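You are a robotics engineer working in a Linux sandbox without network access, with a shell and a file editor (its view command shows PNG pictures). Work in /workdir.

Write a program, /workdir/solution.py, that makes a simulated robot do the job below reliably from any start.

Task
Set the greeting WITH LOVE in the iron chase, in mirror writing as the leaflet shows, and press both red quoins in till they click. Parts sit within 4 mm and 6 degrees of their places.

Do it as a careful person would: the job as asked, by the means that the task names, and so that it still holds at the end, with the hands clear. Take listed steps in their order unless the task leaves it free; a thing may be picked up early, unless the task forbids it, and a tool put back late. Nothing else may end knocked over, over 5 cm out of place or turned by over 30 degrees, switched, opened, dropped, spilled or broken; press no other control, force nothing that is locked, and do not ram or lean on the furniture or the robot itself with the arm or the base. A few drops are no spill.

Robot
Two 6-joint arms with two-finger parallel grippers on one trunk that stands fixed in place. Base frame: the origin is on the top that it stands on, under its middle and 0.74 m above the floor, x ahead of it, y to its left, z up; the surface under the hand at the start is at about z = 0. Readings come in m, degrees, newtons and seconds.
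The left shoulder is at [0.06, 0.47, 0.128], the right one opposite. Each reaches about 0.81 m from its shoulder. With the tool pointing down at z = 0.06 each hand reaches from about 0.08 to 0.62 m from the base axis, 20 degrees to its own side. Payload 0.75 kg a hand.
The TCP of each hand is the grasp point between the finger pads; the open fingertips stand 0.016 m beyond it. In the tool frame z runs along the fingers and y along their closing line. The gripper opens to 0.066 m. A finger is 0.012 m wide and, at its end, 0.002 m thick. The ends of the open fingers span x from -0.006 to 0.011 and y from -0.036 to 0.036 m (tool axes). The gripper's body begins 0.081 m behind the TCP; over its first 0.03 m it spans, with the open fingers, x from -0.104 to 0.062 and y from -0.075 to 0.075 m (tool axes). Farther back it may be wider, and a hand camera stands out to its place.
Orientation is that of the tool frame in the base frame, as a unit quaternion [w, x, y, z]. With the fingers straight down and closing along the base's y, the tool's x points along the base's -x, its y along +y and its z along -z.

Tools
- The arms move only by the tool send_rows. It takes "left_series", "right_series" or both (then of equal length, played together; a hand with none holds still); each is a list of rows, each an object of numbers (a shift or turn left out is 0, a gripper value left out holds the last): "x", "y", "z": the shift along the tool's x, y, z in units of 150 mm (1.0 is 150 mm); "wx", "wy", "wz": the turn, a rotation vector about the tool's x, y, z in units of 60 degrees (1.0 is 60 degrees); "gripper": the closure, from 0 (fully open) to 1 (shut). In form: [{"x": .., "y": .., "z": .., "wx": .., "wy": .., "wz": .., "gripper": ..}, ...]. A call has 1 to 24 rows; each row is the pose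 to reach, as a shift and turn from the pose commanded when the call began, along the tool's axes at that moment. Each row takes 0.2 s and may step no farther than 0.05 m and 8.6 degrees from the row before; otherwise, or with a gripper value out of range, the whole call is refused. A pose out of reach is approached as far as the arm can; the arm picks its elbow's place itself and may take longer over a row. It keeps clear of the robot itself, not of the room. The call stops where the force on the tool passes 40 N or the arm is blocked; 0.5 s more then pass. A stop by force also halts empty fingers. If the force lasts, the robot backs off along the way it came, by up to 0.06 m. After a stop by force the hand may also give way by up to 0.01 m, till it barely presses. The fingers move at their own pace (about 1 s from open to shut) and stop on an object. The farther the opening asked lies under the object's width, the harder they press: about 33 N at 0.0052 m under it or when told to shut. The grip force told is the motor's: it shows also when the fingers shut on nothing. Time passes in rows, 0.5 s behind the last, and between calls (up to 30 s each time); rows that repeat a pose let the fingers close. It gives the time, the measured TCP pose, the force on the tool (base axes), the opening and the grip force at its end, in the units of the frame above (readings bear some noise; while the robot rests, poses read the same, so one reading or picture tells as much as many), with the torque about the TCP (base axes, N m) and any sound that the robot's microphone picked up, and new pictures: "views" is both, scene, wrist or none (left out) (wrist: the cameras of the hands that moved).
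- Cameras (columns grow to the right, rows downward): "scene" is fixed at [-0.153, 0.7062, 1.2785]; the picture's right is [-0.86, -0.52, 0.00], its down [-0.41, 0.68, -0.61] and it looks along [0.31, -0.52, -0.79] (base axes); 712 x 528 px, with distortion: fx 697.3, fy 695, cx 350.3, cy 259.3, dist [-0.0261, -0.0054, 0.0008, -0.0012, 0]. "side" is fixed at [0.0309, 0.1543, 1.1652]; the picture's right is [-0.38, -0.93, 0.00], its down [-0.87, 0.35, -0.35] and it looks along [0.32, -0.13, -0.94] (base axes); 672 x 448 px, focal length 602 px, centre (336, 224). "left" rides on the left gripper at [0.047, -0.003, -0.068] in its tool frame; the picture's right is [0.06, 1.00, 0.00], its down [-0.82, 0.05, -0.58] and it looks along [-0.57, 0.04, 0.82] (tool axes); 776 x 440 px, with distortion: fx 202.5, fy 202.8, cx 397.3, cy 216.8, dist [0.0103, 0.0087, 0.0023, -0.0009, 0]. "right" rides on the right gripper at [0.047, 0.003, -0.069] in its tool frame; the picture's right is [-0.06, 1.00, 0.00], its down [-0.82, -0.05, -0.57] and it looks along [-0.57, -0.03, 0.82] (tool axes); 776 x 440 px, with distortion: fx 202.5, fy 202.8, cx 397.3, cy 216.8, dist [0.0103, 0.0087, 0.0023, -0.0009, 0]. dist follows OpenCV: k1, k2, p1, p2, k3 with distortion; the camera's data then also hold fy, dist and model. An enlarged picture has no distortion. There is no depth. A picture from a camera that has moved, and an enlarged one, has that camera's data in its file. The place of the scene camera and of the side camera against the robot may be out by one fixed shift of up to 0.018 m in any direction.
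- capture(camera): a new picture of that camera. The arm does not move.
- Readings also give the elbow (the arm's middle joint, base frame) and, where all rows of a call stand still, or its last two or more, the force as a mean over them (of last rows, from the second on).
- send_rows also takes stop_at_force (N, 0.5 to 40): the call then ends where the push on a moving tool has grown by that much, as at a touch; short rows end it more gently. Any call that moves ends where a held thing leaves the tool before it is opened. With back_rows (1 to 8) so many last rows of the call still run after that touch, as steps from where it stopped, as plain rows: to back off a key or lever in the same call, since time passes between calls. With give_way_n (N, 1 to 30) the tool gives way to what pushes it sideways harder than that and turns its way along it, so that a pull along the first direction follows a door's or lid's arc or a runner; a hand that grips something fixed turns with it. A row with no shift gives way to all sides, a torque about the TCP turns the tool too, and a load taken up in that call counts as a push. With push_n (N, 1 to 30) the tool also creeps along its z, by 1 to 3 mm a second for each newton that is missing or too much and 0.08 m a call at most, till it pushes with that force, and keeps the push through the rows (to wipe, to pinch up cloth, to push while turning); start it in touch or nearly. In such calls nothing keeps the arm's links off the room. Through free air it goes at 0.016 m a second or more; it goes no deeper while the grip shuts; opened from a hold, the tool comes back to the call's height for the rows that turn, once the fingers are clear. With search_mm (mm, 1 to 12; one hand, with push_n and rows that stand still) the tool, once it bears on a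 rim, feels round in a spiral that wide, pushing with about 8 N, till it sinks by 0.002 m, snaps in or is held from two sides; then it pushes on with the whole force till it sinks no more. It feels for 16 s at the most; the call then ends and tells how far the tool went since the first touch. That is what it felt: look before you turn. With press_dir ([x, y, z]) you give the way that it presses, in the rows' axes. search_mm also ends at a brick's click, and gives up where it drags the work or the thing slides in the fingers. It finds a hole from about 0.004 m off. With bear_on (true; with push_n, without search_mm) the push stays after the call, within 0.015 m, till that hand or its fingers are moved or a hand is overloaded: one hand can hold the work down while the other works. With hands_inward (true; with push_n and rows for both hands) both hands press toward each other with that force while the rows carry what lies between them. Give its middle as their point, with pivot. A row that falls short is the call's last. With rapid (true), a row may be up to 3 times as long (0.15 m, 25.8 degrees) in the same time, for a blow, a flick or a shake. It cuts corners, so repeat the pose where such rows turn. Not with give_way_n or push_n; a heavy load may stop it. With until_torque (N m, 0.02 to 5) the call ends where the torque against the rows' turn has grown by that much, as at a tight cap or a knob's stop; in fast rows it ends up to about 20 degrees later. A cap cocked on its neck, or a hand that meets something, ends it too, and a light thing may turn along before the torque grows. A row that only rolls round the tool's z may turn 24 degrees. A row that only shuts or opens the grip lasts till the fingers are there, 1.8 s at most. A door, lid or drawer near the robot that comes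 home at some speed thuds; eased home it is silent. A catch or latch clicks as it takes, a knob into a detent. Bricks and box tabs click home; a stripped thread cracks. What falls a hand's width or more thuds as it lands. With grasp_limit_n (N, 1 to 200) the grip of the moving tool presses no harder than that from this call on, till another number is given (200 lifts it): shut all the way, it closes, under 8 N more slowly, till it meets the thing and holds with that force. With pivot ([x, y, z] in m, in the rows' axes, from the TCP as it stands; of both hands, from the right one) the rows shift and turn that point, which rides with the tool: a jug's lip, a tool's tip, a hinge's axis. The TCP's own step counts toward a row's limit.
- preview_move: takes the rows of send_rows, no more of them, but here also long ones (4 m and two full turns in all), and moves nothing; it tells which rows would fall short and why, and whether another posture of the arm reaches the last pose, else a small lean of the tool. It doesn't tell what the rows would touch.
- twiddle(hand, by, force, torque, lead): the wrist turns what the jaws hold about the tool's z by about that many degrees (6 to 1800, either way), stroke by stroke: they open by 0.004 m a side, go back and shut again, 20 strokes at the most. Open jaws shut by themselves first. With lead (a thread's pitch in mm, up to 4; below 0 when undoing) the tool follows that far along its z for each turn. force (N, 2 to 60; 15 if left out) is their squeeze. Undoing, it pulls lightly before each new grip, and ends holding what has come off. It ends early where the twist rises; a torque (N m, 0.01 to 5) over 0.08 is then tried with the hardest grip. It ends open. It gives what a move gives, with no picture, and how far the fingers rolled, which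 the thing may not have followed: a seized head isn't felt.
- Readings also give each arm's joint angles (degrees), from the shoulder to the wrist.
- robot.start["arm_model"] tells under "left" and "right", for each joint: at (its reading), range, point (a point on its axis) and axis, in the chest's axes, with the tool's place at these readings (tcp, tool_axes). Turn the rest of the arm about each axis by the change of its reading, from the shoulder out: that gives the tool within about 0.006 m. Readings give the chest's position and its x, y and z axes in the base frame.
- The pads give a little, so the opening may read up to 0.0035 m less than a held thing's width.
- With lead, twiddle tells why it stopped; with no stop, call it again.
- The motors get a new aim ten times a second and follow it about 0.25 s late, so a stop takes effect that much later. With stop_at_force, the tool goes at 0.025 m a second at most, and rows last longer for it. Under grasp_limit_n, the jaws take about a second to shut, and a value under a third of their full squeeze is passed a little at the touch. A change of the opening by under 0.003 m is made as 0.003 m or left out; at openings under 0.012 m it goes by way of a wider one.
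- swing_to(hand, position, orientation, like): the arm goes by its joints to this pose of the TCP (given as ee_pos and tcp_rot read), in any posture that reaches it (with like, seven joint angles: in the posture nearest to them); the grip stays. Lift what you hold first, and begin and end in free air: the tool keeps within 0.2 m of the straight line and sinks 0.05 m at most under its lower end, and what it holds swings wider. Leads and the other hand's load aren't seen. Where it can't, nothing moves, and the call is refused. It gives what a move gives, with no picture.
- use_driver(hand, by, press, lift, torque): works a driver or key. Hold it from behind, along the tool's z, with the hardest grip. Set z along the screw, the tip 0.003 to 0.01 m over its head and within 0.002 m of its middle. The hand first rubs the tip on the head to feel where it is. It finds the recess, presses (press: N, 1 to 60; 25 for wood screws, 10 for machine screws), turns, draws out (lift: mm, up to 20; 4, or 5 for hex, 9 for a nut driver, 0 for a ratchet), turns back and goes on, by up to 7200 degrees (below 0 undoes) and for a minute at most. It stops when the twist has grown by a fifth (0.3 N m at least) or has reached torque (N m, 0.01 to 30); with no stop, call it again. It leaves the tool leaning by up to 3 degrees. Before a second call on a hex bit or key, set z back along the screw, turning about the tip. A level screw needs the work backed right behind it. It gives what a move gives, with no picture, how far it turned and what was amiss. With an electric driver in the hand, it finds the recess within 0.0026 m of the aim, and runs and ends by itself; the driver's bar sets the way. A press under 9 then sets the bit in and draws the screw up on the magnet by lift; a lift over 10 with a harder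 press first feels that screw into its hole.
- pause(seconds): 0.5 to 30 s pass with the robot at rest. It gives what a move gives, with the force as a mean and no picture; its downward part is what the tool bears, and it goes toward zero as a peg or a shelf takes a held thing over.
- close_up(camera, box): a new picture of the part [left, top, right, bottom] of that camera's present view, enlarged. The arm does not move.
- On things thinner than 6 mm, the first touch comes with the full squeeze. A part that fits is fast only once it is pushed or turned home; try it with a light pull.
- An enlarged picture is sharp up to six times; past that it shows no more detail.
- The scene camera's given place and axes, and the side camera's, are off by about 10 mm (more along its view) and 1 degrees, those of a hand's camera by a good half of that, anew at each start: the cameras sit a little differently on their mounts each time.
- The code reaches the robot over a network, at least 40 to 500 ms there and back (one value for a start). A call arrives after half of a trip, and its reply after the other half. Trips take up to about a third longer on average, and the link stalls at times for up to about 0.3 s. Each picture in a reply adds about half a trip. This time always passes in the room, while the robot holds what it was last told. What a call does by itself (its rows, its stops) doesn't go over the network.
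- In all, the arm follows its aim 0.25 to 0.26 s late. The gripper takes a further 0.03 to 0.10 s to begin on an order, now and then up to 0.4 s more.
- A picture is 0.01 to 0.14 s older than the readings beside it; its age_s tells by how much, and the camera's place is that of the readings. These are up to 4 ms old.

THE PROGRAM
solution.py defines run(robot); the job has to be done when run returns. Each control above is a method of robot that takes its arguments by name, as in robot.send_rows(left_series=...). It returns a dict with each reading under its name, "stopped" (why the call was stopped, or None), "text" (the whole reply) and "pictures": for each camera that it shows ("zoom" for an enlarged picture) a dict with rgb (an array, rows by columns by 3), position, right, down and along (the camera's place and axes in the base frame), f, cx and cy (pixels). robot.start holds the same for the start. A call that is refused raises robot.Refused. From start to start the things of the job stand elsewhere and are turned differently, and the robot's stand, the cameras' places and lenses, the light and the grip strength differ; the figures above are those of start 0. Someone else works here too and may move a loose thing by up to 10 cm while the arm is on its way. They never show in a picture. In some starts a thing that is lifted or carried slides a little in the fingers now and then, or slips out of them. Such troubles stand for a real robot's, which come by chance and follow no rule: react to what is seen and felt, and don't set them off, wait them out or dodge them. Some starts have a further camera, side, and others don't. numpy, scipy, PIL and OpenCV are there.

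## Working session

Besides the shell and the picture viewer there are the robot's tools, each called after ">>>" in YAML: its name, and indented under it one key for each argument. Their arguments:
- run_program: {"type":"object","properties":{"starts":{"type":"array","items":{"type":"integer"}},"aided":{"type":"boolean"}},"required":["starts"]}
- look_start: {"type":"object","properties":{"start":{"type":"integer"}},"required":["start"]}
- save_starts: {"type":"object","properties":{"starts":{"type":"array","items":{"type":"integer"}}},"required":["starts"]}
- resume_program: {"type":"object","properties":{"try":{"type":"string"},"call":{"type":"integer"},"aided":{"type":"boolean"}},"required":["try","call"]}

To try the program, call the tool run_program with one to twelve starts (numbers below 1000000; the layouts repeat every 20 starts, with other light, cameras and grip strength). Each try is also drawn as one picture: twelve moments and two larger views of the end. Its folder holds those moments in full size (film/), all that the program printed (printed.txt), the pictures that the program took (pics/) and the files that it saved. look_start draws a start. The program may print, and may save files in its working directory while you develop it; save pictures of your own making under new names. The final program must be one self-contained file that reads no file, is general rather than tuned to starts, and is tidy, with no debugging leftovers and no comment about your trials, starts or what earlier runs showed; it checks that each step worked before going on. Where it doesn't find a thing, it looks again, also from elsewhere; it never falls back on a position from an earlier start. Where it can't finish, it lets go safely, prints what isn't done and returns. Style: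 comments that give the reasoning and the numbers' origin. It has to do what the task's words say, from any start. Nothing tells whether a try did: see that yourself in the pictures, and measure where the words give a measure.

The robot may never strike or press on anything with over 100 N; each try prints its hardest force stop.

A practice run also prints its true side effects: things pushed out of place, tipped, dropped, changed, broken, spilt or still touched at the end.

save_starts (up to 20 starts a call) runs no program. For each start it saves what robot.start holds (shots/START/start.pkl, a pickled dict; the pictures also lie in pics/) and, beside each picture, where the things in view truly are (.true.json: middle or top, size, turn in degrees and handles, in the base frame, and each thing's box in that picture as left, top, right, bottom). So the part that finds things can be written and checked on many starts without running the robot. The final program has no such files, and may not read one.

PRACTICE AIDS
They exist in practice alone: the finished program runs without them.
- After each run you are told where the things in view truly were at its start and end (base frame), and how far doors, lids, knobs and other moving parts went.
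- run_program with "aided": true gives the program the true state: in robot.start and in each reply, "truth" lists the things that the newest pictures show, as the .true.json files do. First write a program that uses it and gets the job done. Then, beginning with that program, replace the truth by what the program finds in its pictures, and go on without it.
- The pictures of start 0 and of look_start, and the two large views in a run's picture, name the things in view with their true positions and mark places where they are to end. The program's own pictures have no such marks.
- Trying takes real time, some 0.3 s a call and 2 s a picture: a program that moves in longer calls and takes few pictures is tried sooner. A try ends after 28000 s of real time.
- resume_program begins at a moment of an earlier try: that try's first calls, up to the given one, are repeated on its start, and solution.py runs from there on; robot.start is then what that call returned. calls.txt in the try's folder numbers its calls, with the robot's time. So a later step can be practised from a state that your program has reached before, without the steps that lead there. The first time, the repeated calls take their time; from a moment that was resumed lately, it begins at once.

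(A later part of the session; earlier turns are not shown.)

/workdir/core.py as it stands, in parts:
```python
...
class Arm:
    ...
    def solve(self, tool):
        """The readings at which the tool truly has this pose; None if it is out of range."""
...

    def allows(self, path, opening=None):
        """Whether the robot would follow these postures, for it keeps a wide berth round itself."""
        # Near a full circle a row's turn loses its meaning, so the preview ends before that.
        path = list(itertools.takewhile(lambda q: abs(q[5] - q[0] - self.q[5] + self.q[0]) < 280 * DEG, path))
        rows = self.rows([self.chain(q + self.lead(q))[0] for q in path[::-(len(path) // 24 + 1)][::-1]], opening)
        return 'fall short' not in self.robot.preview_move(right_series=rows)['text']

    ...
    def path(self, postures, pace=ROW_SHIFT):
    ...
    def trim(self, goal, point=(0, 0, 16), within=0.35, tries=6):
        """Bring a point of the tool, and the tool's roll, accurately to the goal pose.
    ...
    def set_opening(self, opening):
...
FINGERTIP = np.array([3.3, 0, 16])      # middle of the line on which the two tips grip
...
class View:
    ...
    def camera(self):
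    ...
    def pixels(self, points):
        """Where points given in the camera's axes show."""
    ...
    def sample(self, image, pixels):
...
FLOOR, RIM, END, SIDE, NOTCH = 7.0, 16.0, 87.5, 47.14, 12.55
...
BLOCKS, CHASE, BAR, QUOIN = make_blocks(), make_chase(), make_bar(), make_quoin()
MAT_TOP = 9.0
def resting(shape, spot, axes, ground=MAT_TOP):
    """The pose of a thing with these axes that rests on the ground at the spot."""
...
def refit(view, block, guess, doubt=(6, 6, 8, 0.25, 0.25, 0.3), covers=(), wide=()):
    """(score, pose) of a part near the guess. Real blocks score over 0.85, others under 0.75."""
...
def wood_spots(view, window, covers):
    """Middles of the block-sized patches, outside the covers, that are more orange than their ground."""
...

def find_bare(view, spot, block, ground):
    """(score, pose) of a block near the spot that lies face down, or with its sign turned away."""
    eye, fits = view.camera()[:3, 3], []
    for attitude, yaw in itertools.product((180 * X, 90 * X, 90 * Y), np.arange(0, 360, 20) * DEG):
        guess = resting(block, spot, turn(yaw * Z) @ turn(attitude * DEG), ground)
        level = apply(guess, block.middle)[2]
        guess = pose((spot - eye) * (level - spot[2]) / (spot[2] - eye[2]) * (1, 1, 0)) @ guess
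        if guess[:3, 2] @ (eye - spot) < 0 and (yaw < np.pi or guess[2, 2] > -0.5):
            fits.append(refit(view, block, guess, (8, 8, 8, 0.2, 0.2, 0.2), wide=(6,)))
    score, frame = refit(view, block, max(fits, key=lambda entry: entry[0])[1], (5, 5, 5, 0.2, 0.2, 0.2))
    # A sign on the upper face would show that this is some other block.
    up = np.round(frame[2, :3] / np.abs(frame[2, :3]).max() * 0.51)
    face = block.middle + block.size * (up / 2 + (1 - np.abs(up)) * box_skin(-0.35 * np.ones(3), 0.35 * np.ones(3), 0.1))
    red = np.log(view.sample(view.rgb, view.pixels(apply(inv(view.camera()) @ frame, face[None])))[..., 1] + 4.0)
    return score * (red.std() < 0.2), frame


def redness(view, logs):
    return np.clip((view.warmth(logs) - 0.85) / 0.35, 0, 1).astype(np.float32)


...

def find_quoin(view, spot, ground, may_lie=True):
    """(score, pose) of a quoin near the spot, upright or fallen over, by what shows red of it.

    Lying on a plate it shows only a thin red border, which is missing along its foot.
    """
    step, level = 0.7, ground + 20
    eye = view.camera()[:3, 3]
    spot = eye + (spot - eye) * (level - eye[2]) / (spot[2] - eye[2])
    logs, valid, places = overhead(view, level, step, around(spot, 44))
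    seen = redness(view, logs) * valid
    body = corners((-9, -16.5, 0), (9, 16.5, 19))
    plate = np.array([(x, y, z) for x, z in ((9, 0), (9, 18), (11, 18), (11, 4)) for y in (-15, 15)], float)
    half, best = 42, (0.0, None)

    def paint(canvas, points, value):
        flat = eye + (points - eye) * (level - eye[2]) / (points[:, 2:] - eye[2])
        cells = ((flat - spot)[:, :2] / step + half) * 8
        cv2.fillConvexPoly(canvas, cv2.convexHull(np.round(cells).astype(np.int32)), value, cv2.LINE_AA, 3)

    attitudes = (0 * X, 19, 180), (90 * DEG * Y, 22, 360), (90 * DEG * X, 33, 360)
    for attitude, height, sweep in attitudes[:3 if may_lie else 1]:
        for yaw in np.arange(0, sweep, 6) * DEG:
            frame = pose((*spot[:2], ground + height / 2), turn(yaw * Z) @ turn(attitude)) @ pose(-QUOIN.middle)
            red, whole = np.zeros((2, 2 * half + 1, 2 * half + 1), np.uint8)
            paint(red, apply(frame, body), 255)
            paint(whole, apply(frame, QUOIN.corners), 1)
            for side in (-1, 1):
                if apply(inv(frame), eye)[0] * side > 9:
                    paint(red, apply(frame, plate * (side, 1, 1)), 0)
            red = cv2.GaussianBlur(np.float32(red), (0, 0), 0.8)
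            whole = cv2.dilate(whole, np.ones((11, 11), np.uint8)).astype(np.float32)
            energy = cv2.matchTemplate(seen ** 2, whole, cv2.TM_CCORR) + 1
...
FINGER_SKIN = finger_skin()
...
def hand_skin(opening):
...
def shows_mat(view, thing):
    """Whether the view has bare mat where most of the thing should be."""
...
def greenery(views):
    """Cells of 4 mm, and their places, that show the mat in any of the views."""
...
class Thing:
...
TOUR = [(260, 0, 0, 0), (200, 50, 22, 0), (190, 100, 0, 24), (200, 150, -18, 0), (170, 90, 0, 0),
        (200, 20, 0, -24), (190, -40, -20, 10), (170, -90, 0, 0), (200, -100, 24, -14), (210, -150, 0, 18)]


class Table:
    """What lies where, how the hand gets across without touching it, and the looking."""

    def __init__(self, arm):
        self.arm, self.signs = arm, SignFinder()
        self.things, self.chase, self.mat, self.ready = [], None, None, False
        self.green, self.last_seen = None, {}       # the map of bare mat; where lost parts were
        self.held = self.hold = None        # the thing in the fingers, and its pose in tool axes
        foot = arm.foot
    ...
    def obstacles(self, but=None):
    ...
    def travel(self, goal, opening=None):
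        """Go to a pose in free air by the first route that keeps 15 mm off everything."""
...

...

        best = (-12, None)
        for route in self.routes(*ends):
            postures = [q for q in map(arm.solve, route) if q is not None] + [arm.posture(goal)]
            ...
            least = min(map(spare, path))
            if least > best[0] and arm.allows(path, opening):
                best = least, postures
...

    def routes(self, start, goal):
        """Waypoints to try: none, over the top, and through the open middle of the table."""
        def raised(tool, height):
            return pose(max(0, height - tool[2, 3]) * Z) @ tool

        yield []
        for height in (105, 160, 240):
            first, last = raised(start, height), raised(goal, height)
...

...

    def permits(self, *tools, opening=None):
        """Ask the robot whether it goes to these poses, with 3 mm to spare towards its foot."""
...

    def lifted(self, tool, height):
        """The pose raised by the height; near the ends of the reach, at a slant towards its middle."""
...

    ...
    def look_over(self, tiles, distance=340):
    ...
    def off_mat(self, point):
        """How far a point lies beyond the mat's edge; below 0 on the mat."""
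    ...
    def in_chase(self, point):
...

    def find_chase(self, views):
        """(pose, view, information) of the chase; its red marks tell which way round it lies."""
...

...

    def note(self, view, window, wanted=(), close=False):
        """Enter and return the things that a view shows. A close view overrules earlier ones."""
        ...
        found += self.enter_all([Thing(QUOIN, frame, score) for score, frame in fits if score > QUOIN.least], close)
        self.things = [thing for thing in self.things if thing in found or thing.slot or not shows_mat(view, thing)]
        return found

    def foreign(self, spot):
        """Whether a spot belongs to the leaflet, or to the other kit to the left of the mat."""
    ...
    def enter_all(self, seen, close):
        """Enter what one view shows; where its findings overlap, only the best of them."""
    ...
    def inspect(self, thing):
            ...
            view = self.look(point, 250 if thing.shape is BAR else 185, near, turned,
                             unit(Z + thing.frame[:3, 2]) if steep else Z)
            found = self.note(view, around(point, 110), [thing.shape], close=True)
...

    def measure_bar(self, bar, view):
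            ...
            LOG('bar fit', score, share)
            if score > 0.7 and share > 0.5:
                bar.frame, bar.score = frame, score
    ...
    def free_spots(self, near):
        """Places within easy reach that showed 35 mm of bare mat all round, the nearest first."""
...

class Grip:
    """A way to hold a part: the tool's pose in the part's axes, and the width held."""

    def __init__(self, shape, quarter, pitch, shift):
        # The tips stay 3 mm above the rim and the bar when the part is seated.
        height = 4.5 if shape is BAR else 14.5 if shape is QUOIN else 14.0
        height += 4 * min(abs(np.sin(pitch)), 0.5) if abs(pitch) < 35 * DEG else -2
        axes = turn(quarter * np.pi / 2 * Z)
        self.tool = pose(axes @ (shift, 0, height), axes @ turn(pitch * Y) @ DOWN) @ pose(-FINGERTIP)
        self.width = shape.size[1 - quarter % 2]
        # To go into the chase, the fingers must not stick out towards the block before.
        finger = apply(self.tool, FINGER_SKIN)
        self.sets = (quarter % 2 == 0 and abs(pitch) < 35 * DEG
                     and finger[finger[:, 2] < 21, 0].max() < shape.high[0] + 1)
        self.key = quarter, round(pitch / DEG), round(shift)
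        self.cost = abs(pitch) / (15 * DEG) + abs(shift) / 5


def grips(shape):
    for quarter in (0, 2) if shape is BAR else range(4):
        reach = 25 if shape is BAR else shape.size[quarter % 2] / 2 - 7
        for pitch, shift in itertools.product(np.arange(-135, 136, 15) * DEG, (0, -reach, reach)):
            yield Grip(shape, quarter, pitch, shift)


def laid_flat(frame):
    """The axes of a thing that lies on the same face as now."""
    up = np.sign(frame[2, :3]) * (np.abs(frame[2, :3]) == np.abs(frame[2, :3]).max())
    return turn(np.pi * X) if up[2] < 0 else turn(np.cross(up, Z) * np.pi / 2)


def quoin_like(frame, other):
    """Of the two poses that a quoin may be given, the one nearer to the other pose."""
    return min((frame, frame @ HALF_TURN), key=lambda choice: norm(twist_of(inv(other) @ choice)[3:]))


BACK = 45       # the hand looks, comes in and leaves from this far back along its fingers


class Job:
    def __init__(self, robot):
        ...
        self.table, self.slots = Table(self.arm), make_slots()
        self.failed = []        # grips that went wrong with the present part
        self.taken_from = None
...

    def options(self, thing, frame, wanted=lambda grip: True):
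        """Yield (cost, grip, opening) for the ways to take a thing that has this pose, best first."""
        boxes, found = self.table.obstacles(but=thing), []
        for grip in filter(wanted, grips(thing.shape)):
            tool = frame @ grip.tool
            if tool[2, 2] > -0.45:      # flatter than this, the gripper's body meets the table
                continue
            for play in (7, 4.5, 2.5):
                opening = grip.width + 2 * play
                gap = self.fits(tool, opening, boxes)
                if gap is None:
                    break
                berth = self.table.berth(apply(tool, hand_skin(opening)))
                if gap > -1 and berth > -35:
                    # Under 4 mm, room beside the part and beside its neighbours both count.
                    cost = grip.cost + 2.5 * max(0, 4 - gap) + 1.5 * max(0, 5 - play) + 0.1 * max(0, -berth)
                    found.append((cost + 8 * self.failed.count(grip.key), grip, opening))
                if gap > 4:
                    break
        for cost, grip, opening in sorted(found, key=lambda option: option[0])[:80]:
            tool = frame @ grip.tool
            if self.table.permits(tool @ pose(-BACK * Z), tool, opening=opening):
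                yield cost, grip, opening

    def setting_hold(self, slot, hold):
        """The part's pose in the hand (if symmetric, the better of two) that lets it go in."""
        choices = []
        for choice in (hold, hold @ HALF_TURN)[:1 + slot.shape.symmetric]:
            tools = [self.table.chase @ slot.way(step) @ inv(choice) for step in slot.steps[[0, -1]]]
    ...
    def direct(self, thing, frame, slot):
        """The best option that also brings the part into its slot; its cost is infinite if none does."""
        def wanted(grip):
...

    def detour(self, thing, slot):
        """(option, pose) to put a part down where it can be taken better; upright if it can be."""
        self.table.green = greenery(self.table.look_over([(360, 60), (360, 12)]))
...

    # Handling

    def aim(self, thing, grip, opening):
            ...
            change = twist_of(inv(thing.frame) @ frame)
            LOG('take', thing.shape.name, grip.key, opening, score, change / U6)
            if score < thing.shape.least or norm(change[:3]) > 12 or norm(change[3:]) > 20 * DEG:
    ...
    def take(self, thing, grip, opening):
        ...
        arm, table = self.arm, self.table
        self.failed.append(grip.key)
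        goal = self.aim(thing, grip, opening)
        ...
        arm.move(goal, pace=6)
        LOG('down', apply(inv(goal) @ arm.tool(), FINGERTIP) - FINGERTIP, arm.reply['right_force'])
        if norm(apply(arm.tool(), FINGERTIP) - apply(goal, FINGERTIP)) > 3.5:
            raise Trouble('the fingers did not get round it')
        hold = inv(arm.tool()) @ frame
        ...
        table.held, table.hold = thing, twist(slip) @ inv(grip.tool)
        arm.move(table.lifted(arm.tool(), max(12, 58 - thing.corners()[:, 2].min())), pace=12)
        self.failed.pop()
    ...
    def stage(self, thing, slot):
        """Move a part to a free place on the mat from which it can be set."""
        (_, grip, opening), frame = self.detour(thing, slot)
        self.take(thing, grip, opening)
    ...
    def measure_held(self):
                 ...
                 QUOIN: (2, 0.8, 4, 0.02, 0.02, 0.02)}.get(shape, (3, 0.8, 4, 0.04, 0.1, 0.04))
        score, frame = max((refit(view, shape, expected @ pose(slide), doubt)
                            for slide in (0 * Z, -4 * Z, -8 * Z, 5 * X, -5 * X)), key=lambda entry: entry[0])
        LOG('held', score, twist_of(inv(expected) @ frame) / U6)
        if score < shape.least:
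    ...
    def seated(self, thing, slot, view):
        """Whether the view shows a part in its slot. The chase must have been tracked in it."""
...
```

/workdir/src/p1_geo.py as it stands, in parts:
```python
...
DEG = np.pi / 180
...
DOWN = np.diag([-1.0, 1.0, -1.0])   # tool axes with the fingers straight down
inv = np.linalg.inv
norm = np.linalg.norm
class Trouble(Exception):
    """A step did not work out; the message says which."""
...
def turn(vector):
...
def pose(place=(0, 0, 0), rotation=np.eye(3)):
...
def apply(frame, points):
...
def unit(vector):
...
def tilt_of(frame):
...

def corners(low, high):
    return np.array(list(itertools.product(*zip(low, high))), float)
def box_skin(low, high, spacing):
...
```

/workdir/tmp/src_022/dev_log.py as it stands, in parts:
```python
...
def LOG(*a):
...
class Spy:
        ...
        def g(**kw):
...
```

```bash
cd /workdir && cat > sub.py <<'EOF'
def sub(fn,a,b,cnt=1):
    fn=fn if '/' in fn else 'src/'+fn
    s=open(fn).read(); assert s.count(a)>=1,(fn,a); assert cnt!=1 or s.count(a)==1,(fn,a,s.count(a)); open(fn,'w').write(s.replace(a,b))
def between(fn,a,b,new):
    fn='src/'+fn; s=open(fn).read(); i=s.index(a); j=s.index(b,i+1); open(fn,'w').write(s[:i]+new+s[j:])
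EOF
python - <<'EOF'
from sub import *
between('p5_find.py','def find_bare','def redness','''def find_bare(view, spot, block, ground):
    """(score, pose) of a block near the spot that lies face down, or with its sign turned away."""
    eye, fits = view.camera()[:3, 3], []
    for attitude, sweep in ((180 * X, 180), (90 * X, 360), (90 * Y, 360)):
        for yaw in np.arange(0, sweep, 20) * DEG:
            axes = turn(yaw * Z) @ turn(attitude * DEG)
            level = apply(resting(block, spot, axes, ground), block.middle)[2]
            guess = resting(block, sighted(eye, spot, level), axes, ground)
            if axes[:, 2] @ (eye - spot) < 0:
                fits.append(refit(view, block, guess, (8, 8, 8, 0.2, 0.2, 0.2), wide=(6,)))
    score, frame = refit(view, block, max(fits, key=lambda entry: entry[0])[1], (5, 5, 5, 0.2, 0.2, 0.2))
    # The upper face has to be plain, for a sign on it would be that of some other block.
    up = nearest_axis(frame[2, :3])
    face = block.middle + block.size * (up / 2 + (1 - np.abs(up)) * box_skin([-0.35] * 3, [0.35] * 3, 0.1))
    colours = view.sample(view.rgb, view.pixels(apply(inv(view.camera()) @ frame, face[None])))
    return score * (np.log(colours[..., 1] + 4.0).std() < 0.2), frame


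''')
sub('p1_geo.py','''def corners(low, high):''','''def nearest_axis(vector):
    return np.sign(vector) * np.eye(3)[np.abs(vector).argmax()]


def sighted(eye, points, level):
    """Where the lines from the eye through the points meet a level plane."""
    return eye + (points - eye) * (level - eye[2]) / (points[..., 2:] - eye[2])


def corners(low, high):''')
sub('p5_find.py','''    spot = eye + (spot - eye) * (level - eye[2]) / (spot[2] - eye[2])
''','''    spot = sighted(eye, spot, level)
''')
sub('p5_find.py','''        flat = eye + (points - eye) * (level - eye[2]) / (points[:, 2:] - eye[2])
        cells = ((flat - spot)[:, :2] / step + half) * 8
''','''        cells = ((sighted(eye, points, level) - spot)[:, :2] / step + half) * 8
''')
between('p6_table.py','    def find_quoin','    def find_chase','''    def ground(self, spot):
        """The height of what a thing at this spot most likely rests on."""
        return MAT_TOP + FLOOR + 2 if self.in_chase(spot) else MAT_TOP if self.off_mat(spot) < 0 else 0

    def find_quoin(self, view, spot):
        return find_quoin(view, spot, self.ground(spot))

''')
sub('p5_find.py','def find_quoin(view, spot, ground, may_lie=True):','def find_quoin(view, spot, ground):')
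sub('p5_find.py','''    attitudes = (0 * X, 19, 180), (90 * DEG * Y, 22, 360), (90 * DEG * X, 33, 360)
    for attitude, height, sweep in attitudes[:3 if may_lie else 1]:
        for yaw in np.arange(0, sweep, 6) * DEG:
            frame = pose((*spot[:2], ground + height / 2), turn(yaw * Z) @ turn(attitude)) @ pose(-QUOIN.middle)
''','''    for attitude, sweep in ((0 * X, 180), (90 * X, 360), (90 * Y, 360)):
        for yaw in np.arange(0, sweep, 6) * DEG:
            frame = resting(QUOIN, spot, turn(yaw * Z) @ turn(attitude * DEG), ground)
''')
sub('p6_table.py','''        self.things = [thing for thing in self.things if thing in found or thing.slot or not shows_mat(view, thing)]
''','''        for block in wanted:
            if isinstance(block, Block) and all(new.shape is not block for new in seen):
                found += self.enter_all(self.seek_bare(view, window, block), close)
        self.things = [thing for thing in self.things if thing in found or thing.slot or not shows_mat(view, thing)]
''')
sub('p6_table.py','''    def note(self, view''','''    def seek_bare(self, view, window, block):
        """The block by its body alone; that scores low, so that any sign seen there overrules it."""
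        covers = [thing.corners() for thing in self.things if thing.shape is not block]
        fits = [find_bare(view, spot, block, self.ground(spot)) for spot in wood_spots(view, window, covers)
                if not self.foreign(spot) and norm(spot - view.camera()[:3, 3]) < 330]
        return [Thing(block, frame, score / 2) for score, frame in fits if score > 0.85]

    def note(self, view''')
sub('p6_table.py','''unit(Z + thing.frame[:3, 2]) if steep else Z)''','''unit(Z + steep * thing.frame[:3, 2] * (1, 1, 0)))''')
# carry height
sub('p6_table.py','''        for route in self.routes(*ends):''','''        for route in self.routes(*ends, skin):''')
sub('p6_table.py','''    def routes(self, start, goal):''','''    def routes(self, start, goal, skin):''')
sub('p6_table.py','''            return pose(max(0, height - tool[2, 3]) * Z) @ tool

        yield []
        for height in (105, 160, 240):''','''            return pose(max(0, height - apply(tool, skin)[:, 2].min()) * Z) @ tool

        yield []
        for height in (CARRY, 85, 140, 220):''')
sub('p6_table.py','''class Table:''','''CARRY = 58      # the height at which the lowest point of hand and load crosses the table


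class Table:''')
sub('p6_table.py','''(210, -150, 0, 18)]


CARRY''','''(210, -150, 0, 18)]
CARRY''')
sub('p7_job.py','max(12, 58 - thing','max(12, CARRY - thing')
# previews
sub('p6_table.py','arm.allows(path, opening)','arm.allows(path)')
between('p6_table.py','    def permits','    def lifted','''    def permits(self, *tools):
        """Ask the robot whether it goes to these poses, with 2 mm to spare towards its foot."""
        tools = [pose(2 * unit(self.arm.foot - tool[:3, 3])) @ tool for tool in tools]
        postures = list(map(self.arm.solve, tools))
        way = [q for q in map(self.arm.solve, map(self.inward, (self.arm.tool(), tools[0]))) if q is not None]
        return all(q is not None for q in postures) and self.arm.allows(self.arm.path(way + postures))

''')
sub('p2_arm.py','def allows(self, path, opening=None):','def allows(self, path):')
sub('p2_arm.py','[::-1]], opening)\n        return \'fall','[::-1]])\n        return \'fall')
between('p7_job.py','class Grip:','def quoin_like','''class Grip:
    """A way to hold a part: the tool's pose in the part's axes, and the width held.

    The fingers close along the y of the axes, come in pitched about it, and end at the tip.
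    """

    def __init__(self, shape, axes, pitch, tip):
        self.tool = pose(tip, axes @ turn(pitch * Y) @ DOWN) @ pose(-FINGERTIP)
        self.width = shape.size @ np.abs(axes[:, 1])
        self.slant = np.arccos(np.clip(-self.tool[2, 2], -1, 1))      # from straight above the sign
        # To go into the chase, the fingers must not stick out towards the block before.
        finger = apply(self.tool, FINGER_SKIN)
        self.sets = (abs(axes[1, 1]) > 0.5 and self.slant < 35 * DEG
                     and finger[finger[:, 2] < 21, 0].max() < shape.high[0] + 1)


def make_grips(shape):
    """(cost, grip) for all ways to hold a part; off its middle costs more."""
    grips = []
    closings = [turn(angle * DEG * axis) for angle, axis in ((0, Z), (180, Z), (90, Z), (-90, Z), (90, X), (-90, X))]
    for axes, pitch in itertools.product(closings[:2 if shape is BAR else 6], np.arange(-180, 180, 15) * DEG):
        along, _, up = (axes * np.minimum(shape.size @ np.abs(axes) / 2 - 7, 25)).T
        if axes[2, 2] > 0.5 and abs(pitch) < 35 * DEG:
            # The tips stay 3 mm above the rim and the bar when the part is seated.
            middle = Z * ({BAR: 4.5, QUOIN: 14.5}.get(shape, 14) + 4 * abs(np.sin(pitch)))
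            shifts = 0 * X, along, -along
        else:
            middle, shifts = shape.middle, (0 * X, along, -along, up, -up)
        grips += [(norm(shift) / 5, Grip(shape, axes, pitch, middle + shift)) for shift in shifts]
    return grips


def face_down(frame):
    """By how many quarter turns a thing is from upright."""
    return round(tilt_of(frame) / (np.pi / 2))


def ways_to_lie(frame):
    """The axes, but for yaw, to put a thing down with: a quarter turn nearer upright, else as it lies."""
    up = nearest_axis(frame[2, :3])
    same = turn(np.pi * X) if up[2] < 0 else turn(np.cross(up, Z) * np.pi / 2)
    sides = [turn(side * np.pi / 2) for side in (Y, -Y, X, -X)]
    return [sides if up[2] < 0 else [np.eye(3)], [same]][:1 + (up[2] < 1)]


''')
between('p7_job.py','    def options(','    def setting_hold','''    def options(self, thing, frame, wanted=lambda grip: True):
        """Yield (cost, grip, opening) for the ways to take a thing that has this pose, best first."""
        boxes, found = self.table.obstacles(but=thing), []
        for cost, grip in self.grips[thing.shape]:
            tool = frame @ grip.tool
            lean = np.arccos(np.clip(-tool[2, 2], -1, 1))
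            if lean > FLATTEST or not wanted(grip):
                continue
            cost += lean / (15 * DEG) + 8 * self.failed.count(grip)
            for play in (7, 4.5, 2.5):
                opening = grip.width + 2 * play
                gap = self.fits(tool, opening, boxes)
                if gap is None:
                    break
                berth = self.table.berth(apply(tool, hand_skin(opening)))
                if gap > -1 and berth > -35:
                    # Under 4 mm, room beside the part and beside its neighbours both count.
                    found.append((cost + 2.5 * max(0, 4 - gap) + 1.5 * max(0, 5 - play) + 0.1 * max(0, -berth),
                                  grip, opening, berth))
                if gap > 4 and berth > 10:
                    break
        for cost, grip, opening, berth in sorted(found, key=lambda option: option[0])[:80]:
            if berth < 25 and abs(opening - self.arm.opening) > 3:
                self.arm.set_opening(opening)       # the robot judges by the fingers as they stand
            if self.table.permits(frame @ grip.tool @ pose(-BACK * Z), frame @ grip.tool):
                yield cost, grip, opening

''')
between('p7_job.py','    def detour(','    # Handling','''    def promising(self, thing, frame, slot):
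        """Whether a part with this pose could be set, or else be turned by a quarter towards upright."""
        if face_down(frame) == 0:
            return self.direct(thing, frame, slot)[0] < 3
        steepest = (face_down(frame) * 90 - 40) * DEG
        return next(self.options(thing, frame, lambda grip: grip.slant < steepest), [np.inf])[0] < 5

    def detour(self, thing, slot):
        """(option, pose) to put a part down where it can be taken better."""
        arm, table = self.arm, self.table
        table.green = greenery(table.look_over([(360, 60), (360, 12)]))
        spots, boxes = table.free_spots(thing.middle()), table.obstacles(but=thing)
        for attitudes in ways_to_lie(thing.frame):
            def turns_it(grip):
                return any((axes @ grip.tool[:3, 2])[2] < -np.cos(FLATTEST) for axes in attitudes)

            options, plans = list(itertools.islice(self.options(thing, thing.frame, turns_it), 20)), []
            for (rank, spot), axes, yaw in itertools.product(enumerate(spots), attitudes, np.arange(0, 360, 30) * DEG):
                frame = resting(thing.shape, spot, turn(yaw * Z) @ axes)
                for cost, grip, opening in options:
                    tool = frame @ grip.tool
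                    if tool[2, 2] < -np.cos(FLATTEST) and (self.fits(tool, opening, boxes) or 0) > 3:
                        swing = np.abs(arm.solve(tool) - arm.solve(thing.frame @ grip.tool))[3:].sum()
                        height = thing.shape.size @ np.abs(axes[2])     # the lower, the more surely it stands
                        plans.append((cost + rank / 2 + swing / 3 + height / 10, grip, opening, frame))
                        break
            for _, grip, opening, frame in sorted(plans, key=lambda plan: plan[0])[:30]:
                if self.promising(thing, frame, slot):
                    return grip, opening, frame
        raise Trouble('no way to take hold of it')

''')
sub('p7_job.py','(_, grip, opening), frame = self.detour','grip, opening, frame = self.detour')
sub('p7_job.py','"""(option, pose) to put','"""(grip, opening, pose) to put')
sub('p7_job.py','''BACK = 45       # the hand looks, comes in and leaves from this far back along its fingers
''','''BACK = 45               # the hand looks, comes in and leaves from this far back along its fingers
FLATTEST = 63 * DEG     # leaning more than this, the gripper's body meets the table
''')
sub('p7_job.py','''        self.failed = []        # grips''','''        self.grips = {shape: make_grips(shape) for shape in (BAR, QUOIN, *BLOCKS.values())}
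        self.failed = []        # grips''')
sub('p7_job.py','self.failed.append(grip.key)','self.failed.append(grip)',2)
sub('p7_job.py',"LOG('take', thing.shape.name, grip.key, opening,","LOG('take', thing.shape.name, grip.tool[:3, 1], round(grip.slant / DEG), apply(grip.tool, FINGERTIP), opening,")
sub('p7_job.py','''        LOG('down', apply(inv(goal) @ arm.tool(), FINGERTIP) - FINGERTIP, arm.reply['right_force'])
        if norm(apply(arm.tool(), FINGERTIP) - apply(goal, FINGERTIP)) > 3.5:
''','''        arm.trim(goal, within=1.5, tries=1)
        LOG('down', apply(inv(goal) @ arm.tool(), FINGERTIP) - FINGERTIP, arm.reply['right_force'])
        if norm(apply(arm.tool(), FINGERTIP) - apply(goal, FINGERTIP)) > 3.5:
''')
between('p7_job.py','        score, frame = max((refit(view, shape, expected @ pose(slide)',"        LOG('held'",'''        slides = [0 * Z, -4 * Z, -8 * Z] + [5 * X, -5 * X] * (shape is not BAR)
        fits = [refit(view, shape, expected @ pose(slide), doubt) for slide in slides]
        # Of two fits that are about as good, the one that has moved less is likelier.
        score, frame = max(fits, key=lambda entry: entry[0] - 0.01 * norm((entry[1] - expected)[:3, 3]))
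''')
sub('p6_table.py','if score > 0.7 and share > 0.5:','if score > 0.7 and share > BAR.least:')
EOF
./build.sh dev_a; python - <<'EOF'
import time,core
from core import *
t=time.time(); g={s:make_grips(s) for s in (BAR,QUOIN,*BLOCKS.values())}; print(time.time()-t,[len(x) for x in g.values()],[sum(y.sets for _,y in x) for x in g.values()])
EOF
```

```text
0.28470468521118164 [220, 680, 680, 680, 680, 680, 680, 680, 680, 680, 680, 680, 680, 680, 680] [np.int64(30), np.int64(26), np.int64(27), np.int64(22), np.int64(27), np.int64(27), np.int64(27), np.int64(27), np.int64(27), np.int64(27), np.int64(27), np.int64(27), np.int64(27), np.int64(27), np.int64(27)]
```

>>> run_program:
  starts: [7,4]
  aided: true

```text
start 7: the program ran to its end; ended at 957 s after 737 calls; force stops 0; side effects: none; picture: runs/023_start7/film.png
truly, at the start (base frame, m): iron chase middle [0.35, -0.217, 0.017], turned -90.0 degrees; wooden spacing bar middle [0.485, -0.217, 0.023], turned -90.0 degrees; letter o block middle [0.393, -0.049, 0.021], turned 122.0 degrees; letter t block middle [0.441, -0.189, 0.021], turned 91.0 degrees; heart block middle [0.212, 0.018, 0.021], turned -90.0 degrees; letter w block middle [0.215, -0.221, 0.021], turned -47.0 degrees; letter e block middle [0.497, 0.044, 0.021], turned -162.0 degrees; letter v block middle [0.21, -0.124, 0.021], turned -176.0 degrees; letter h block middle [0.243, -0.477, 0.021], turned 153.0 degrees; letter l block middle [0.237, -0.279, 0.021], turned 170.0 degrees; hexagon block middle [0.348, -0.464, 0.021], turned -97.0 degrees; letter i block middle [0.499, -0.354, 0.021], turned 81.0 degrees; red spring quoin middle [0.247, -0.354, 0.019], turned -38.0 degrees; red spring quoin middle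 [0.172, -0.408, 0.011], turned -28.0 degrees; letter k block middle [0.27, 0.018, 0.021], turned -85.0 degrees; letter f block middle [0.344, -0.377, 0.021], turned -88.0 degrees
truly, at the end (base frame, m): iron chase middle [0.35, -0.217, 0.017], turned -90.0 degrees; wooden spacing bar middle [0.35, -0.217, 0.022], turned -90.0 degrees; letter o block middle [0.321, -0.232, 0.028], turned 90.0 degrees; letter t block middle [0.379, -0.234, 0.028], turned -90.0 degrees; heart block middle [0.321, -0.289, 0.028], turned -90.0 degrees; letter w block middle [0.38, -0.284, 0.028], turned -90.0 degrees; letter e block middle [0.321, -0.168, 0.028], turned -90.0 degrees; letter v block middle [0.321, -0.198, 0.028], turned -90.0 degrees; letter h block middle [0.379, -0.204, 0.028], turned 90.0 degrees; letter l block middle [0.32, -0.262, 0.028], turned -90.0 degrees; hexagon block middle [0.379, -0.171, 0.028], turned 90.0 degrees; letter i block middle [0.379, -0.256, 0.028], turned -90.0 degrees; red spring quoin middle [0.379, -0.142, 0.026], turned -89.0 degrees; red spring quoin middle [0.321, -0.142, 0.026], turned -90.0 degrees; green project board middle [0.38, -0.217, 0.009], turned -90.0 degrees; letter f block middle [0.344, -0.377, 0.021], turned -88.0 degrees
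DONE 737 troubles 1

start 4: the program ran to its end; ended at 1143 s after 886 calls; force stops 0; side effects: none; picture: runs/023_start4/film.png
truly, at the start (base frame, m): iron chase middle [0.35, -0.217, 0.017], turned -90.0 degrees; wooden spacing bar middle [0.485, -0.217, 0.023], turned -90.0 degrees; letter o block middle [0.146, -0.178, 0.012], turned -111.0 degrees; letter t block middle [0.498, 0.064, 0.021], turned 59.0 degrees; heart block middle [0.395, 0.028, 0.021], turned -174.0 degrees; letter w block middle [0.241, -0.234, 0.021], turned -163.0 degrees; letter e block middle [0.419, -0.066, 0.021], turned -77.0 degrees; letter v block middle [0.205, -0.092, 0.021], turned 136.0 degrees; letter h block middle [0.183, -0.428, 0.016], turned 8.0 degrees; letter l block middle [0.216, -0.331, 0.021], turned 56.0 degrees; hexagon block middle [0.279, -0.439, 0.021], turned 45.0 degrees; letter i block middle [0.434, -0.354, 0.021], turned -157.0 degrees; red spring quoin middle [0.478, -0.395, 0.019], turned -163.0 degrees; red spring quoin middle [0.187, -0.477, 0.015], turned 82.0 degrees; brown spacer strip middle [0.455, 0.387, 0.021], turned -90.0 degrees; teal back cover middle [0.35, 0.387, 0.037], turned -90.0 degrees
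truly, at the end (base frame, m): iron chase middle [0.35, -0.217, 0.017], turned -90.0 degrees; wooden spacing bar middle [0.35, -0.218, 0.022], turned -90.0 degrees; letter o block middle [0.321, -0.232, 0.028], turned -90.0 degrees; letter t block middle [0.379, -0.234, 0.028], turned -90.0 degrees; heart block middle [0.32, -0.29, 0.028], turned -90.0 degrees; letter w block middle [0.379, -0.285, 0.028], turned -90.0 degrees; letter e block middle [0.321, -0.168, 0.028], turned -90.0 degrees; letter v block middle [0.321, -0.198, 0.028], turned -90.0 degrees; letter h block middle [0.379, -0.204, 0.028], turned 90.0 degrees; letter l block middle [0.32, -0.263, 0.028], turned -90.0 degrees; hexagon block middle [0.379, -0.171, 0.028], turned 90.0 degrees; letter i block middle [0.379, -0.257, 0.028], turned -90.0 degrees; red spring quoin middle [0.379, -0.142, 0.026], turned 91.0 degrees; red spring quoin middle [0.321, -0.142, 0.026], turned 91.0 degrees; green project board middle [0.38, -0.217, 0.009], turned -90.0 degrees; brown spacer strip middle [0.455, 0.387, 0.021], turned -90.0 degrees
DONE 886 troubles 5
```

```bash
cd /workdir && cat > tr.sh <<'EOF'
#!/bin/bash
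# troubles with context
for d in runs/$1_*; do echo "== $d"; grep -v -E "preview|tour|press |truth" $d/log.txt | grep -B${2:-2} -E "TROUBLE|Traceback" | grep -v "^--" | cut -c1-190; grep -c "heard: snap" $d/log.txt; done
EOF
chmod +x tr.sh; ./tr.sh 023 3; grep -v -E "preview|tour|press " runs/023_start7/log.txt | tail -52 | head -32 | cut -c1-190
```

```text
== runs/023_start4
[186] gripped 32.9 34.0 [-0.53  0.48 -0.99  0.32  0.03 -0.02]
[196] chase [ 0.39 -0.69  0.13  0.07  0.19  0.18]
[197] held 0.6 [-1.36  0.26 -2.97 -0.1   3.79 -0.21]
[197] TROUBLE it is not seen in the fingers
[255] take H [-0. -1.  0.] 15 [ 0.    0.   15.04] 48.0 0.96 [-2.41 -0.26  2.22 -0.61  6.11 -0.08]
[258] take H [-0. -1.  0.] 15 [ 0.    0.   15.04] 48.0 0.98 [-0.13 -0.1  -0.12  0.26  0.67  0.08]
[263]    TEXT send_rows None [0.1837, -0.4289, 0.0484] [0.7, -0.5, 4.1] 0.05 ["right hand out of reach, approached as far as the arm can: row 2 (row 2: the arm would meet the robot's body; s
[263] TROUBLE the arm stopped: out of reach
[279] take H [0. 1. 0.] 15 [ 0.    0.   15.04] 48.0 0.96 [ 3.11 -0.07  2.77 -0.46 -7.07  0.29]
[282] take H [0. 1. 0.] 15 [ 0.    0.   15.04] 48.0 0.97 [ 1.1   0.08  0.17 -0.28 -0.85  0.01]
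[286]    TEXT send_rows None [0.1842, -0.4291, 0.0476] [1.0, -0.4, 3.2] 0.05 ["right hand out of reach, approached as far as the arm can: row 2 (row 2: the arm would meet the robot's body; s
[286] TROUBLE the arm stopped: out of reach
[366] inspect hexagon [ 281.55 -438.37   21.31] True 0.96 1
[370] take hexagon [0. 1. 0.] 0 [ 0.  0. 14.] 48.0 0.94 [-0.22  1.06 -0.46  0.31 -1.37  0.15]
[374] down [-2.45 -1.83 -1.88] [4.7, 1.4, 0.2]
[374] TROUBLE the fingers did not get round it
[759] down [ 0.13 -0.3   0.06] [1.9, -0.1, 0.2]
[760] gripped 32.3 33.0 [ 0.14  0.27  0.06 -0.14 -0.05  0.02]
[762]    TEXT send_rows stopped in row 5 (right hand): the held thing left the tool; the commanded pose is now the measured one [0.3728, -0.4376, 0.0885] [0.7, 1.0, 1.7] 0.0 ['stopped in row
[762] TROUBLE the arm stopped: stopped in row 5 (right hand): the held thing left the tool; the commanded pose is now the measured one
3
== runs/023_start7
[137] seated W 0.95 [-0.11  0.19  0.23 -0.87  0.01 -0.27]
[142] inspect I [ 502.78 -346.31   20.18] True 0.95 5
[146] take I [0. 1. 0.] 0 [ 0.  0. 14.] 48.0 -0.76 [-2.06  0.66 10.76  1.56  0.16  7.31]
[146] TROUBLE it is no longer as it was seen
3
[483] seated heart 0.97 [ 0.01 -0.36  0.31  1.94  3.23  0.29]
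[488] inspect quoin [ 251.76 -339.6    25.5 ] False 0.92 90
[492] inspect quoin [ 250.94 -349.37   20.59] True 0.97 0
[497] take quoin [0. 1. 0.] 0 [ 0.   0.  14.5] 47.0 0.98 [ 0.02  0.43 -0.46  0.03  0.02 -0.04]
[497]    truth in chase [ 137. -103.   10.] yaw 52.0 tilt 0 mine [ 137.83 -103.52   10.5 ] 232 0 chase [0.35, -0.217, 0.017] -90.0
[501] down [ 0.36 -0.28 -0.22] [1.3, 0.5, 0.0]
[502] gripped 32.3 33.0 [ 0.44  0.41 -0.21  0.5  -0.29  0.04]
[508] chase [ 0.98 -0.9  -0.16 -0.09 -0.24  0.04]
[509] held 0.86 [-0.6   0.   -1.39 -0.07  0.09 -0.13]
[509]    truth in chase [-75.  31.  52.] yaw 0.0 tilt 9 mine [-75.66  31.18  52.92] 0 10 chase [0.35, -0.217, 0.017] -90.0
[515] in [-0.98 -0.65  1.73  0.06  0.14  0.11] [0.2, 1.3, -0.4]
[520] seated quoin 1.0 [-2.28 -0.42  2.14 -0.11 -0.06  1.28]
[520]    truth in chase [-75.  29.  18.] yaw 1.0 tilt 0 mine [-75.77  29.14  18.64] 1 0 chase [0.35, -0.217, 0.017] -90.0
[531]    TEXT send_rows None [0.3806, -0.1486, 0.0509] [-2.0, -2.0, 7.9] 0.0 ['heard: snap']
[532]    TEXT send_rows None [0.3806, -0.1487, 0.0509] [2.0, 1.5, -1.1] 0.0 ['heard: pop']
[533]    TEXT send_rows None [0.3814, -0.1477, 0.0967] [4.0, 3.7, -0.5] 0.0 ['heard: snap']
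[538] inspect quoin [ 175.57 -404.55   11.  ] True 0.72 90
[614] take quoin [0. 0. 1.] 90 [0.  0.  9.5] 33.0 0.71 [ 0.    0.68  0.28  0.    0.   -0.  ]
[614]    truth in chase [ 191. -178.    2.] yaw 62.0 tilt 90 mine [ 190.74 -177.59    2.37] 239 90 chase [0.35, -0.217, 0.017] -90.0
[619] down [-0.03 -0.28 -0.37] [-2.0, -1.4, -1.2]
[620] gripped 18.0 19.0 [ 0.29  0.19  0.28 -0.16  0.08  0.  ]
[634] inspect quoin [ 243.05 -224.48   21.34] True 0.69 90
[668] take quoin [0. 1. 0.] 45 [0.  0.  9.5] 47.0 0.92 [ 0.    0.92  0.63 -0.    0.   -0.  ]
[668]    truth in chase [  11. -109.   11.] yaw 267.0 tilt 90 mine [  11.17 -108.76   11.27] 269 90 chase [0.35, -0.217, 0.017] -90.0
[674] down [ 2.01 -1.05 -0.73] [0.3, -2.7, 1.6]
[675] gripped 32.3 33.0 [ 1.98  1.03  0.91 -0.23 -0.31  0.31]
[692] inspect quoin [ 244.37 -164.02   19.59] True 0.98 0
[696] take quoin [0. 1. 0.] 0 [ 0.   0.  14.5] 47.0 0.98 [ 0.17  0.24 -0.74 -0.06  0.15  0.06]
[696]    truth in chase [ -49. -108.   10.] yaw 270.0 tilt 0 mine [ -49.79 -107.47   10.93] 90 0 chase [0.35, -0.217, 0.017] -90.0
[698] down [ 0.18 -0.07 -0.34] [-0.2, -1.0, -0.6]
[699] gripped 32.3 33.0 [ 0.19  0.09 -0.34  0.09 -0.06  0.01]
[705] chase [ 0.03  0.16  0.5  -0.05 -0.22 -0.27]
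```

```bash
cd /workdir && grep -E "heard|press " runs/023_start7/log.txt runs/023_start4/log.txt | cut -c1-190; grep -h "heard" runs/0*/log.txt | sed 's/.*heard/heard/' | sort | uniq -c; sed -n 525,536p runs/023_start7/calls.txt | cut -c1-300; grep -v -E "preview|tour|press " runs/023_start4/log.txt | sed -n 25,75p | cut -c1-190
```

```text
runs/023_start7/log.txt:[529] press 2 [-74.6   28.71  27.44] [1.2, -0.8, -1.1]
runs/023_start7/log.txt:[530] press 8 [-74.73  28.65  27.33] [-0.1, -1.4, 5.9]
runs/023_start7/log.txt:[531]    TEXT send_rows None [0.3806, -0.1486, 0.0509] [-2.0, -2.0, 7.9] 0.0 ['heard: snap']
runs/023_start7/log.txt:[531] press 14 [-74.62  28.34  26.43] [-2.0, -2.0, 7.9]
runs/023_start7/log.txt:[532]    TEXT send_rows None [0.3806, -0.1487, 0.0509] [2.0, 1.5, -1.1] 0.0 ['heard: pop']
runs/023_start7/log.txt:[533]    TEXT send_rows None [0.3814, -0.1477, 0.0967] [4.0, 3.7, -0.5] 0.0 ['heard: snap']
runs/023_start7/log.txt:[722] press 2 [-75.4  -28.95  27.36] [-0.4, -0.1, 1.6]
runs/023_start7/log.txt:[723] press 8 [-75.   -29.4   27.33] [-1.4, -2.4, 4.7]
runs/023_start7/log.txt:[724] press 14 [-74.91 -29.49  27.24] [-0.9, -2.4, 11.3]
runs/023_start7/log.txt:[725]    TEXT send_rows None [0.3234, -0.1481, 0.0507] [-2.0, -2.8, 13.7] 0.0 ['heard: snap']
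runs/023_start7/log.txt:[725] press 20 [-75.23 -29.67  26.33] [-2.0, -2.8, 13.7]
runs/023_start4/log.txt:[821] press 2 [-75.2   28.96  27.05] [-3.3, -5.2, 0.9]
runs/023_start4/log.txt:[822] press 8 [-75.29  29.06  26.96] [-5.0, -5.0, 5.7]
runs/023_start4/log.txt:[823] press 14 [-75.32  29.11  26.75] [-1.8, -1.9, 13.4]
runs/023_start4/log.txt:[824]    TEXT send_rows None [0.38, -0.1473, 0.0503] [-3.1, -2.4, 16.1] 0.0 ['heard: snap']
runs/023_start4/log.txt:[824] press 20 [-75.21  28.91  25.68] [-3.1, -2.4, 16.1]
runs/023_start4/log.txt:[825]    TEXT send_rows None [0.38, -0.1473, 0.0504] [-2.5, -1.9, -0.8] 0.0 ['heard: pop']
runs/023_start4/log.txt:[826]    TEXT send_rows None [0.3812, -0.1464, 0.095] [6.1, 7.3, 0.5] 0.0 ['heard: snap']
runs/023_start4/log.txt:[870] press 2 [-72.51 -31.4   27.75] [-4.5, -5.3, -1.5]
runs/023_start4/log.txt:[871] press 8 [-72.96 -30.66  27.1 ] [-1.6, -1.7, 5.0]
runs/023_start4/log.txt:[872] press 14 [-72.74 -30.78  26.96] [-1.1, -2.3, 10.3]
runs/023_start4/log.txt:[873] press 20 [-72.51 -31.44  26.44] [-2.6, -3.6, 14.2]
runs/023_start4/log.txt:[874]    TEXT send_rows None [0.3201, -0.1497, 0.0503] [-1.3, -0.6, 17.5] 0.0 ['heard: snap']
runs/023_start4/log.txt:[874] press 26 [-72.65 -30.99  25.85] [-1.3, -0.6, 17.5]
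      2 heard: pop']
     11 heard: snap']
      1 heard: thud']
      1 heard: thud, thud, thud', 'stopped in row 9 (right hand): the held thing left the tool; the commanded pose is now the measured one']
525 732.4 s send_rows
526 733.8 s send_rows
527 735.2 s send_rows
528 736.6 s send_rows
529 738.5 s send_rows
530 740.3 s send_rows
531 742.5 s send_rows
532 743.9 s send_rows
533 746.1 s send_rows
534 746.3 s preview_move
535 746.4 s preview_move
536 751.0 s send_rows
[140] seated W 0.95 [ 0.13 -0.86 -1.62 -0.31 -3.19 -0.24]
[140]    truth in chase [67. 29. 19.] yaw 0.0 tilt 0 mine [68.27 28.65 16.9 ] 0 3 chase [0.35, -0.217, 0.017] -90.0
[144] inspect I [ 436.78 -353.4    19.54] True 0.99 1
[148] take I [0. 1. 0.] 0 [ 0.  0. 14.] 48.0 0.94 [ 0.68  0.57  0.59  0.79 -0.81  0.2 ]
[148]    truth in chase [137.  84.  12.] yaw -67.0 tilt 0 mine [136.61  84.46  12.07] 113 0 chase [0.35, -0.217, 0.017] -90.0
[153] down [-0.48 -0.48  0.67] [2.9, 1.8, -0.8]
[154] gripped 32.9 34.0 [-0.48  0.48  0.67  0.01  0.01  0.16]
[160] chase [-0.09 -0.09 -0.74  0.19 -0.33  0.06]
[161] held 0.88 [ 0.77 -0.08  0.4   0.42  0.2   0.12]
[161]    truth in chase [37. 29. 57.] yaw 0.0 tilt 10 mine [36.15 29.59 57.17] 0 10 chase [0.35, -0.217, 0.017] -90.0
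[167] in [-4.39 -0.7   1.37 -0.21 -0.01  0.13] [5.7, 2.9, 4.7]
[168] slid [-0.1  -0.36  1.52 -0.06  0.2  -0.02] [-0.4, 4.1, -1.4]
[173] seated I 0.98 [-0.51 -0.5   1.03 -0.2  -0.8  -0.12]
[173]    truth in chase [39. 29. 19.] yaw 0.0 tilt 0 mine [39.15 29.03 19.53] 0 1 chase [0.35, -0.217, 0.017] -90.0
[177] inspect T [500.56  65.85  18.21] True 0.94 1
[181] take T [0. 1. 0.] 30 [ 0.  0. 16.] 48.0 0.86 [ 0.23 -0.29  0.68 -0.74 -1.13 -0.4 ]
[181]    truth in chase [-281.  148.   12.] yaw 149.0 tilt 0 mine [-281.59  148.19   13.57] 149 1 chase [0.35, -0.217, 0.017] -90.0
[185] down [-0.94 -0.38 -0.6 ] [-2.5, -3.2, -0.3]
[186] gripped 32.9 34.0 [-0.53  0.48 -0.99  0.32  0.03 -0.02]
[196] chase [ 0.39 -0.69  0.13  0.07  0.19  0.18]
[197] held 0.6 [-1.36  0.26 -2.97 -0.1   3.79 -0.21]
[197] TROUBLE it is not seen in the fingers
[215] inspect T [347.23 -63.32  24.44] True 0.99 3
[219] take T [0. 1. 0.] 0 [ 0.  0. 14.] 48.0 0.97 [ 0.93  0.51  0.08  1.75 -1.76 -0.04]
[219]    truth in chase [-152.   -6.   12.] yaw 90.0 tilt 0 mine [-152.67   -5.89   12.38] 90 0 chase [0.35, -0.217, 0.017] -90.0
[225] down [-0.44 -0.01 -1.65] [-0.2, -1.3, 0.3]
[226] gripped 32.9 34.0 [-0.49 -0.08 -1.65 -0.31  0.19 -0.13]
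[232] chase [ 0.68 -0.36 -0.04 -0.27 -0.02  0.19]
[233] held 0.91 [ 0.21  0.17  0.2  -0.25 -0.25 -0.11]
[233]    truth in chase [12. 29. 56.] yaw 0.0 tilt 10 mine [11.54 29.91 56.26] 0 10 chase [0.35, -0.217, 0.017] -90.0
[239] in [-4.54 -0.3   1.08 -0.07 -0.18  0.29] [0.6, -0.9, 2.2]
[240] slid [-0.36 -0.19  1.74 -0.18  0.26  0.13] [-4.0, 2.8, -2.4]
[245] seated T 0.98 [-1.19 -0.75  0.55  0.12 -1.4   0.18]
[245]    truth in chase [17. 29. 19.] yaw 0.0 tilt 0 mine [16.09 28.85 19.06] 0 1 chase [0.35, -0.217, 0.017] -90.0
[250] inspect H [ 185.53 -428.47   10.61] True 0.96 13
[255] take H [-0. -1.  0.] 15 [ 0.    0.   15.04] 48.0 0.96 [-2.41 -0.26  2.22 -0.61  6.11 -0.08]
[258] take H [-0. -1.  0.] 15 [ 0.    0.   15.04] 48.0 0.98 [-0.13 -0.1  -0.12  0.26  0.67  0.08]
[258]    truth in chase [ 211. -167.    7.] yaw 97.0 tilt 20 mine [ 210.15 -166.4     9.  ] -82 20 chase [0.35, -0.217, 0.017] -90.0
[263]    TEXT send_rows None [0.1837, -0.4289, 0.0484] [0.7, -0.5, 4.1] 0.05 ["right hand out of reach, approached as far as the arm can: row 2 (row 2: the arm would meet the robot's body; s
[263] TROUBLE the arm stopped: out of reach
[274] inspect H [ 186.77 -426.99   18.01] True 0.96 12
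[279] take H [0. 1. 0.] 15 [ 0.    0.   15.04] 48.0 0.96 [ 3.11 -0.07  2.77 -0.46 -7.07  0.29]
[282] take H [0. 1. 0.] 15 [ 0.    0.   15.04] 48.0 0.97 [ 1.1   0.08  0.17 -0.28 -0.85  0.01]
[282]    truth in chase [ 211. -167.    7.] yaw 97.0 tilt 20 mine [ 210.15 -165.55   10.1 ] 98 20 chase [0.35, -0.217, 0.017] -90.0
[286]    TEXT send_rows None [0.1842, -0.4291, 0.0476] [1.0, -0.4, 3.2] 0.05 ["right hand out of reach, approached as far as the arm can: row 2 (row 2: the arm would meet the robot's body; s
[286] TROUBLE the arm stopped: out of reach
[325] seated bar 0.71 [ 0.63  0.14  0.8  -0.15  0.01  0.3 ]
[325] seated W 0.99 [-0.48  0.57 -0.41 -1.02 -1.89 -0.12]
[325] seated I 0.99 [-0.77 -0.01  0.55 -0.36 -1.47  0.29]
[325] seated T 0.99 [-0.9  -0.12  0.54 -0.18 -0.61  0.19]
[329] inspect H [ 184.23 -429.32   11.55] True 0.97 13
```

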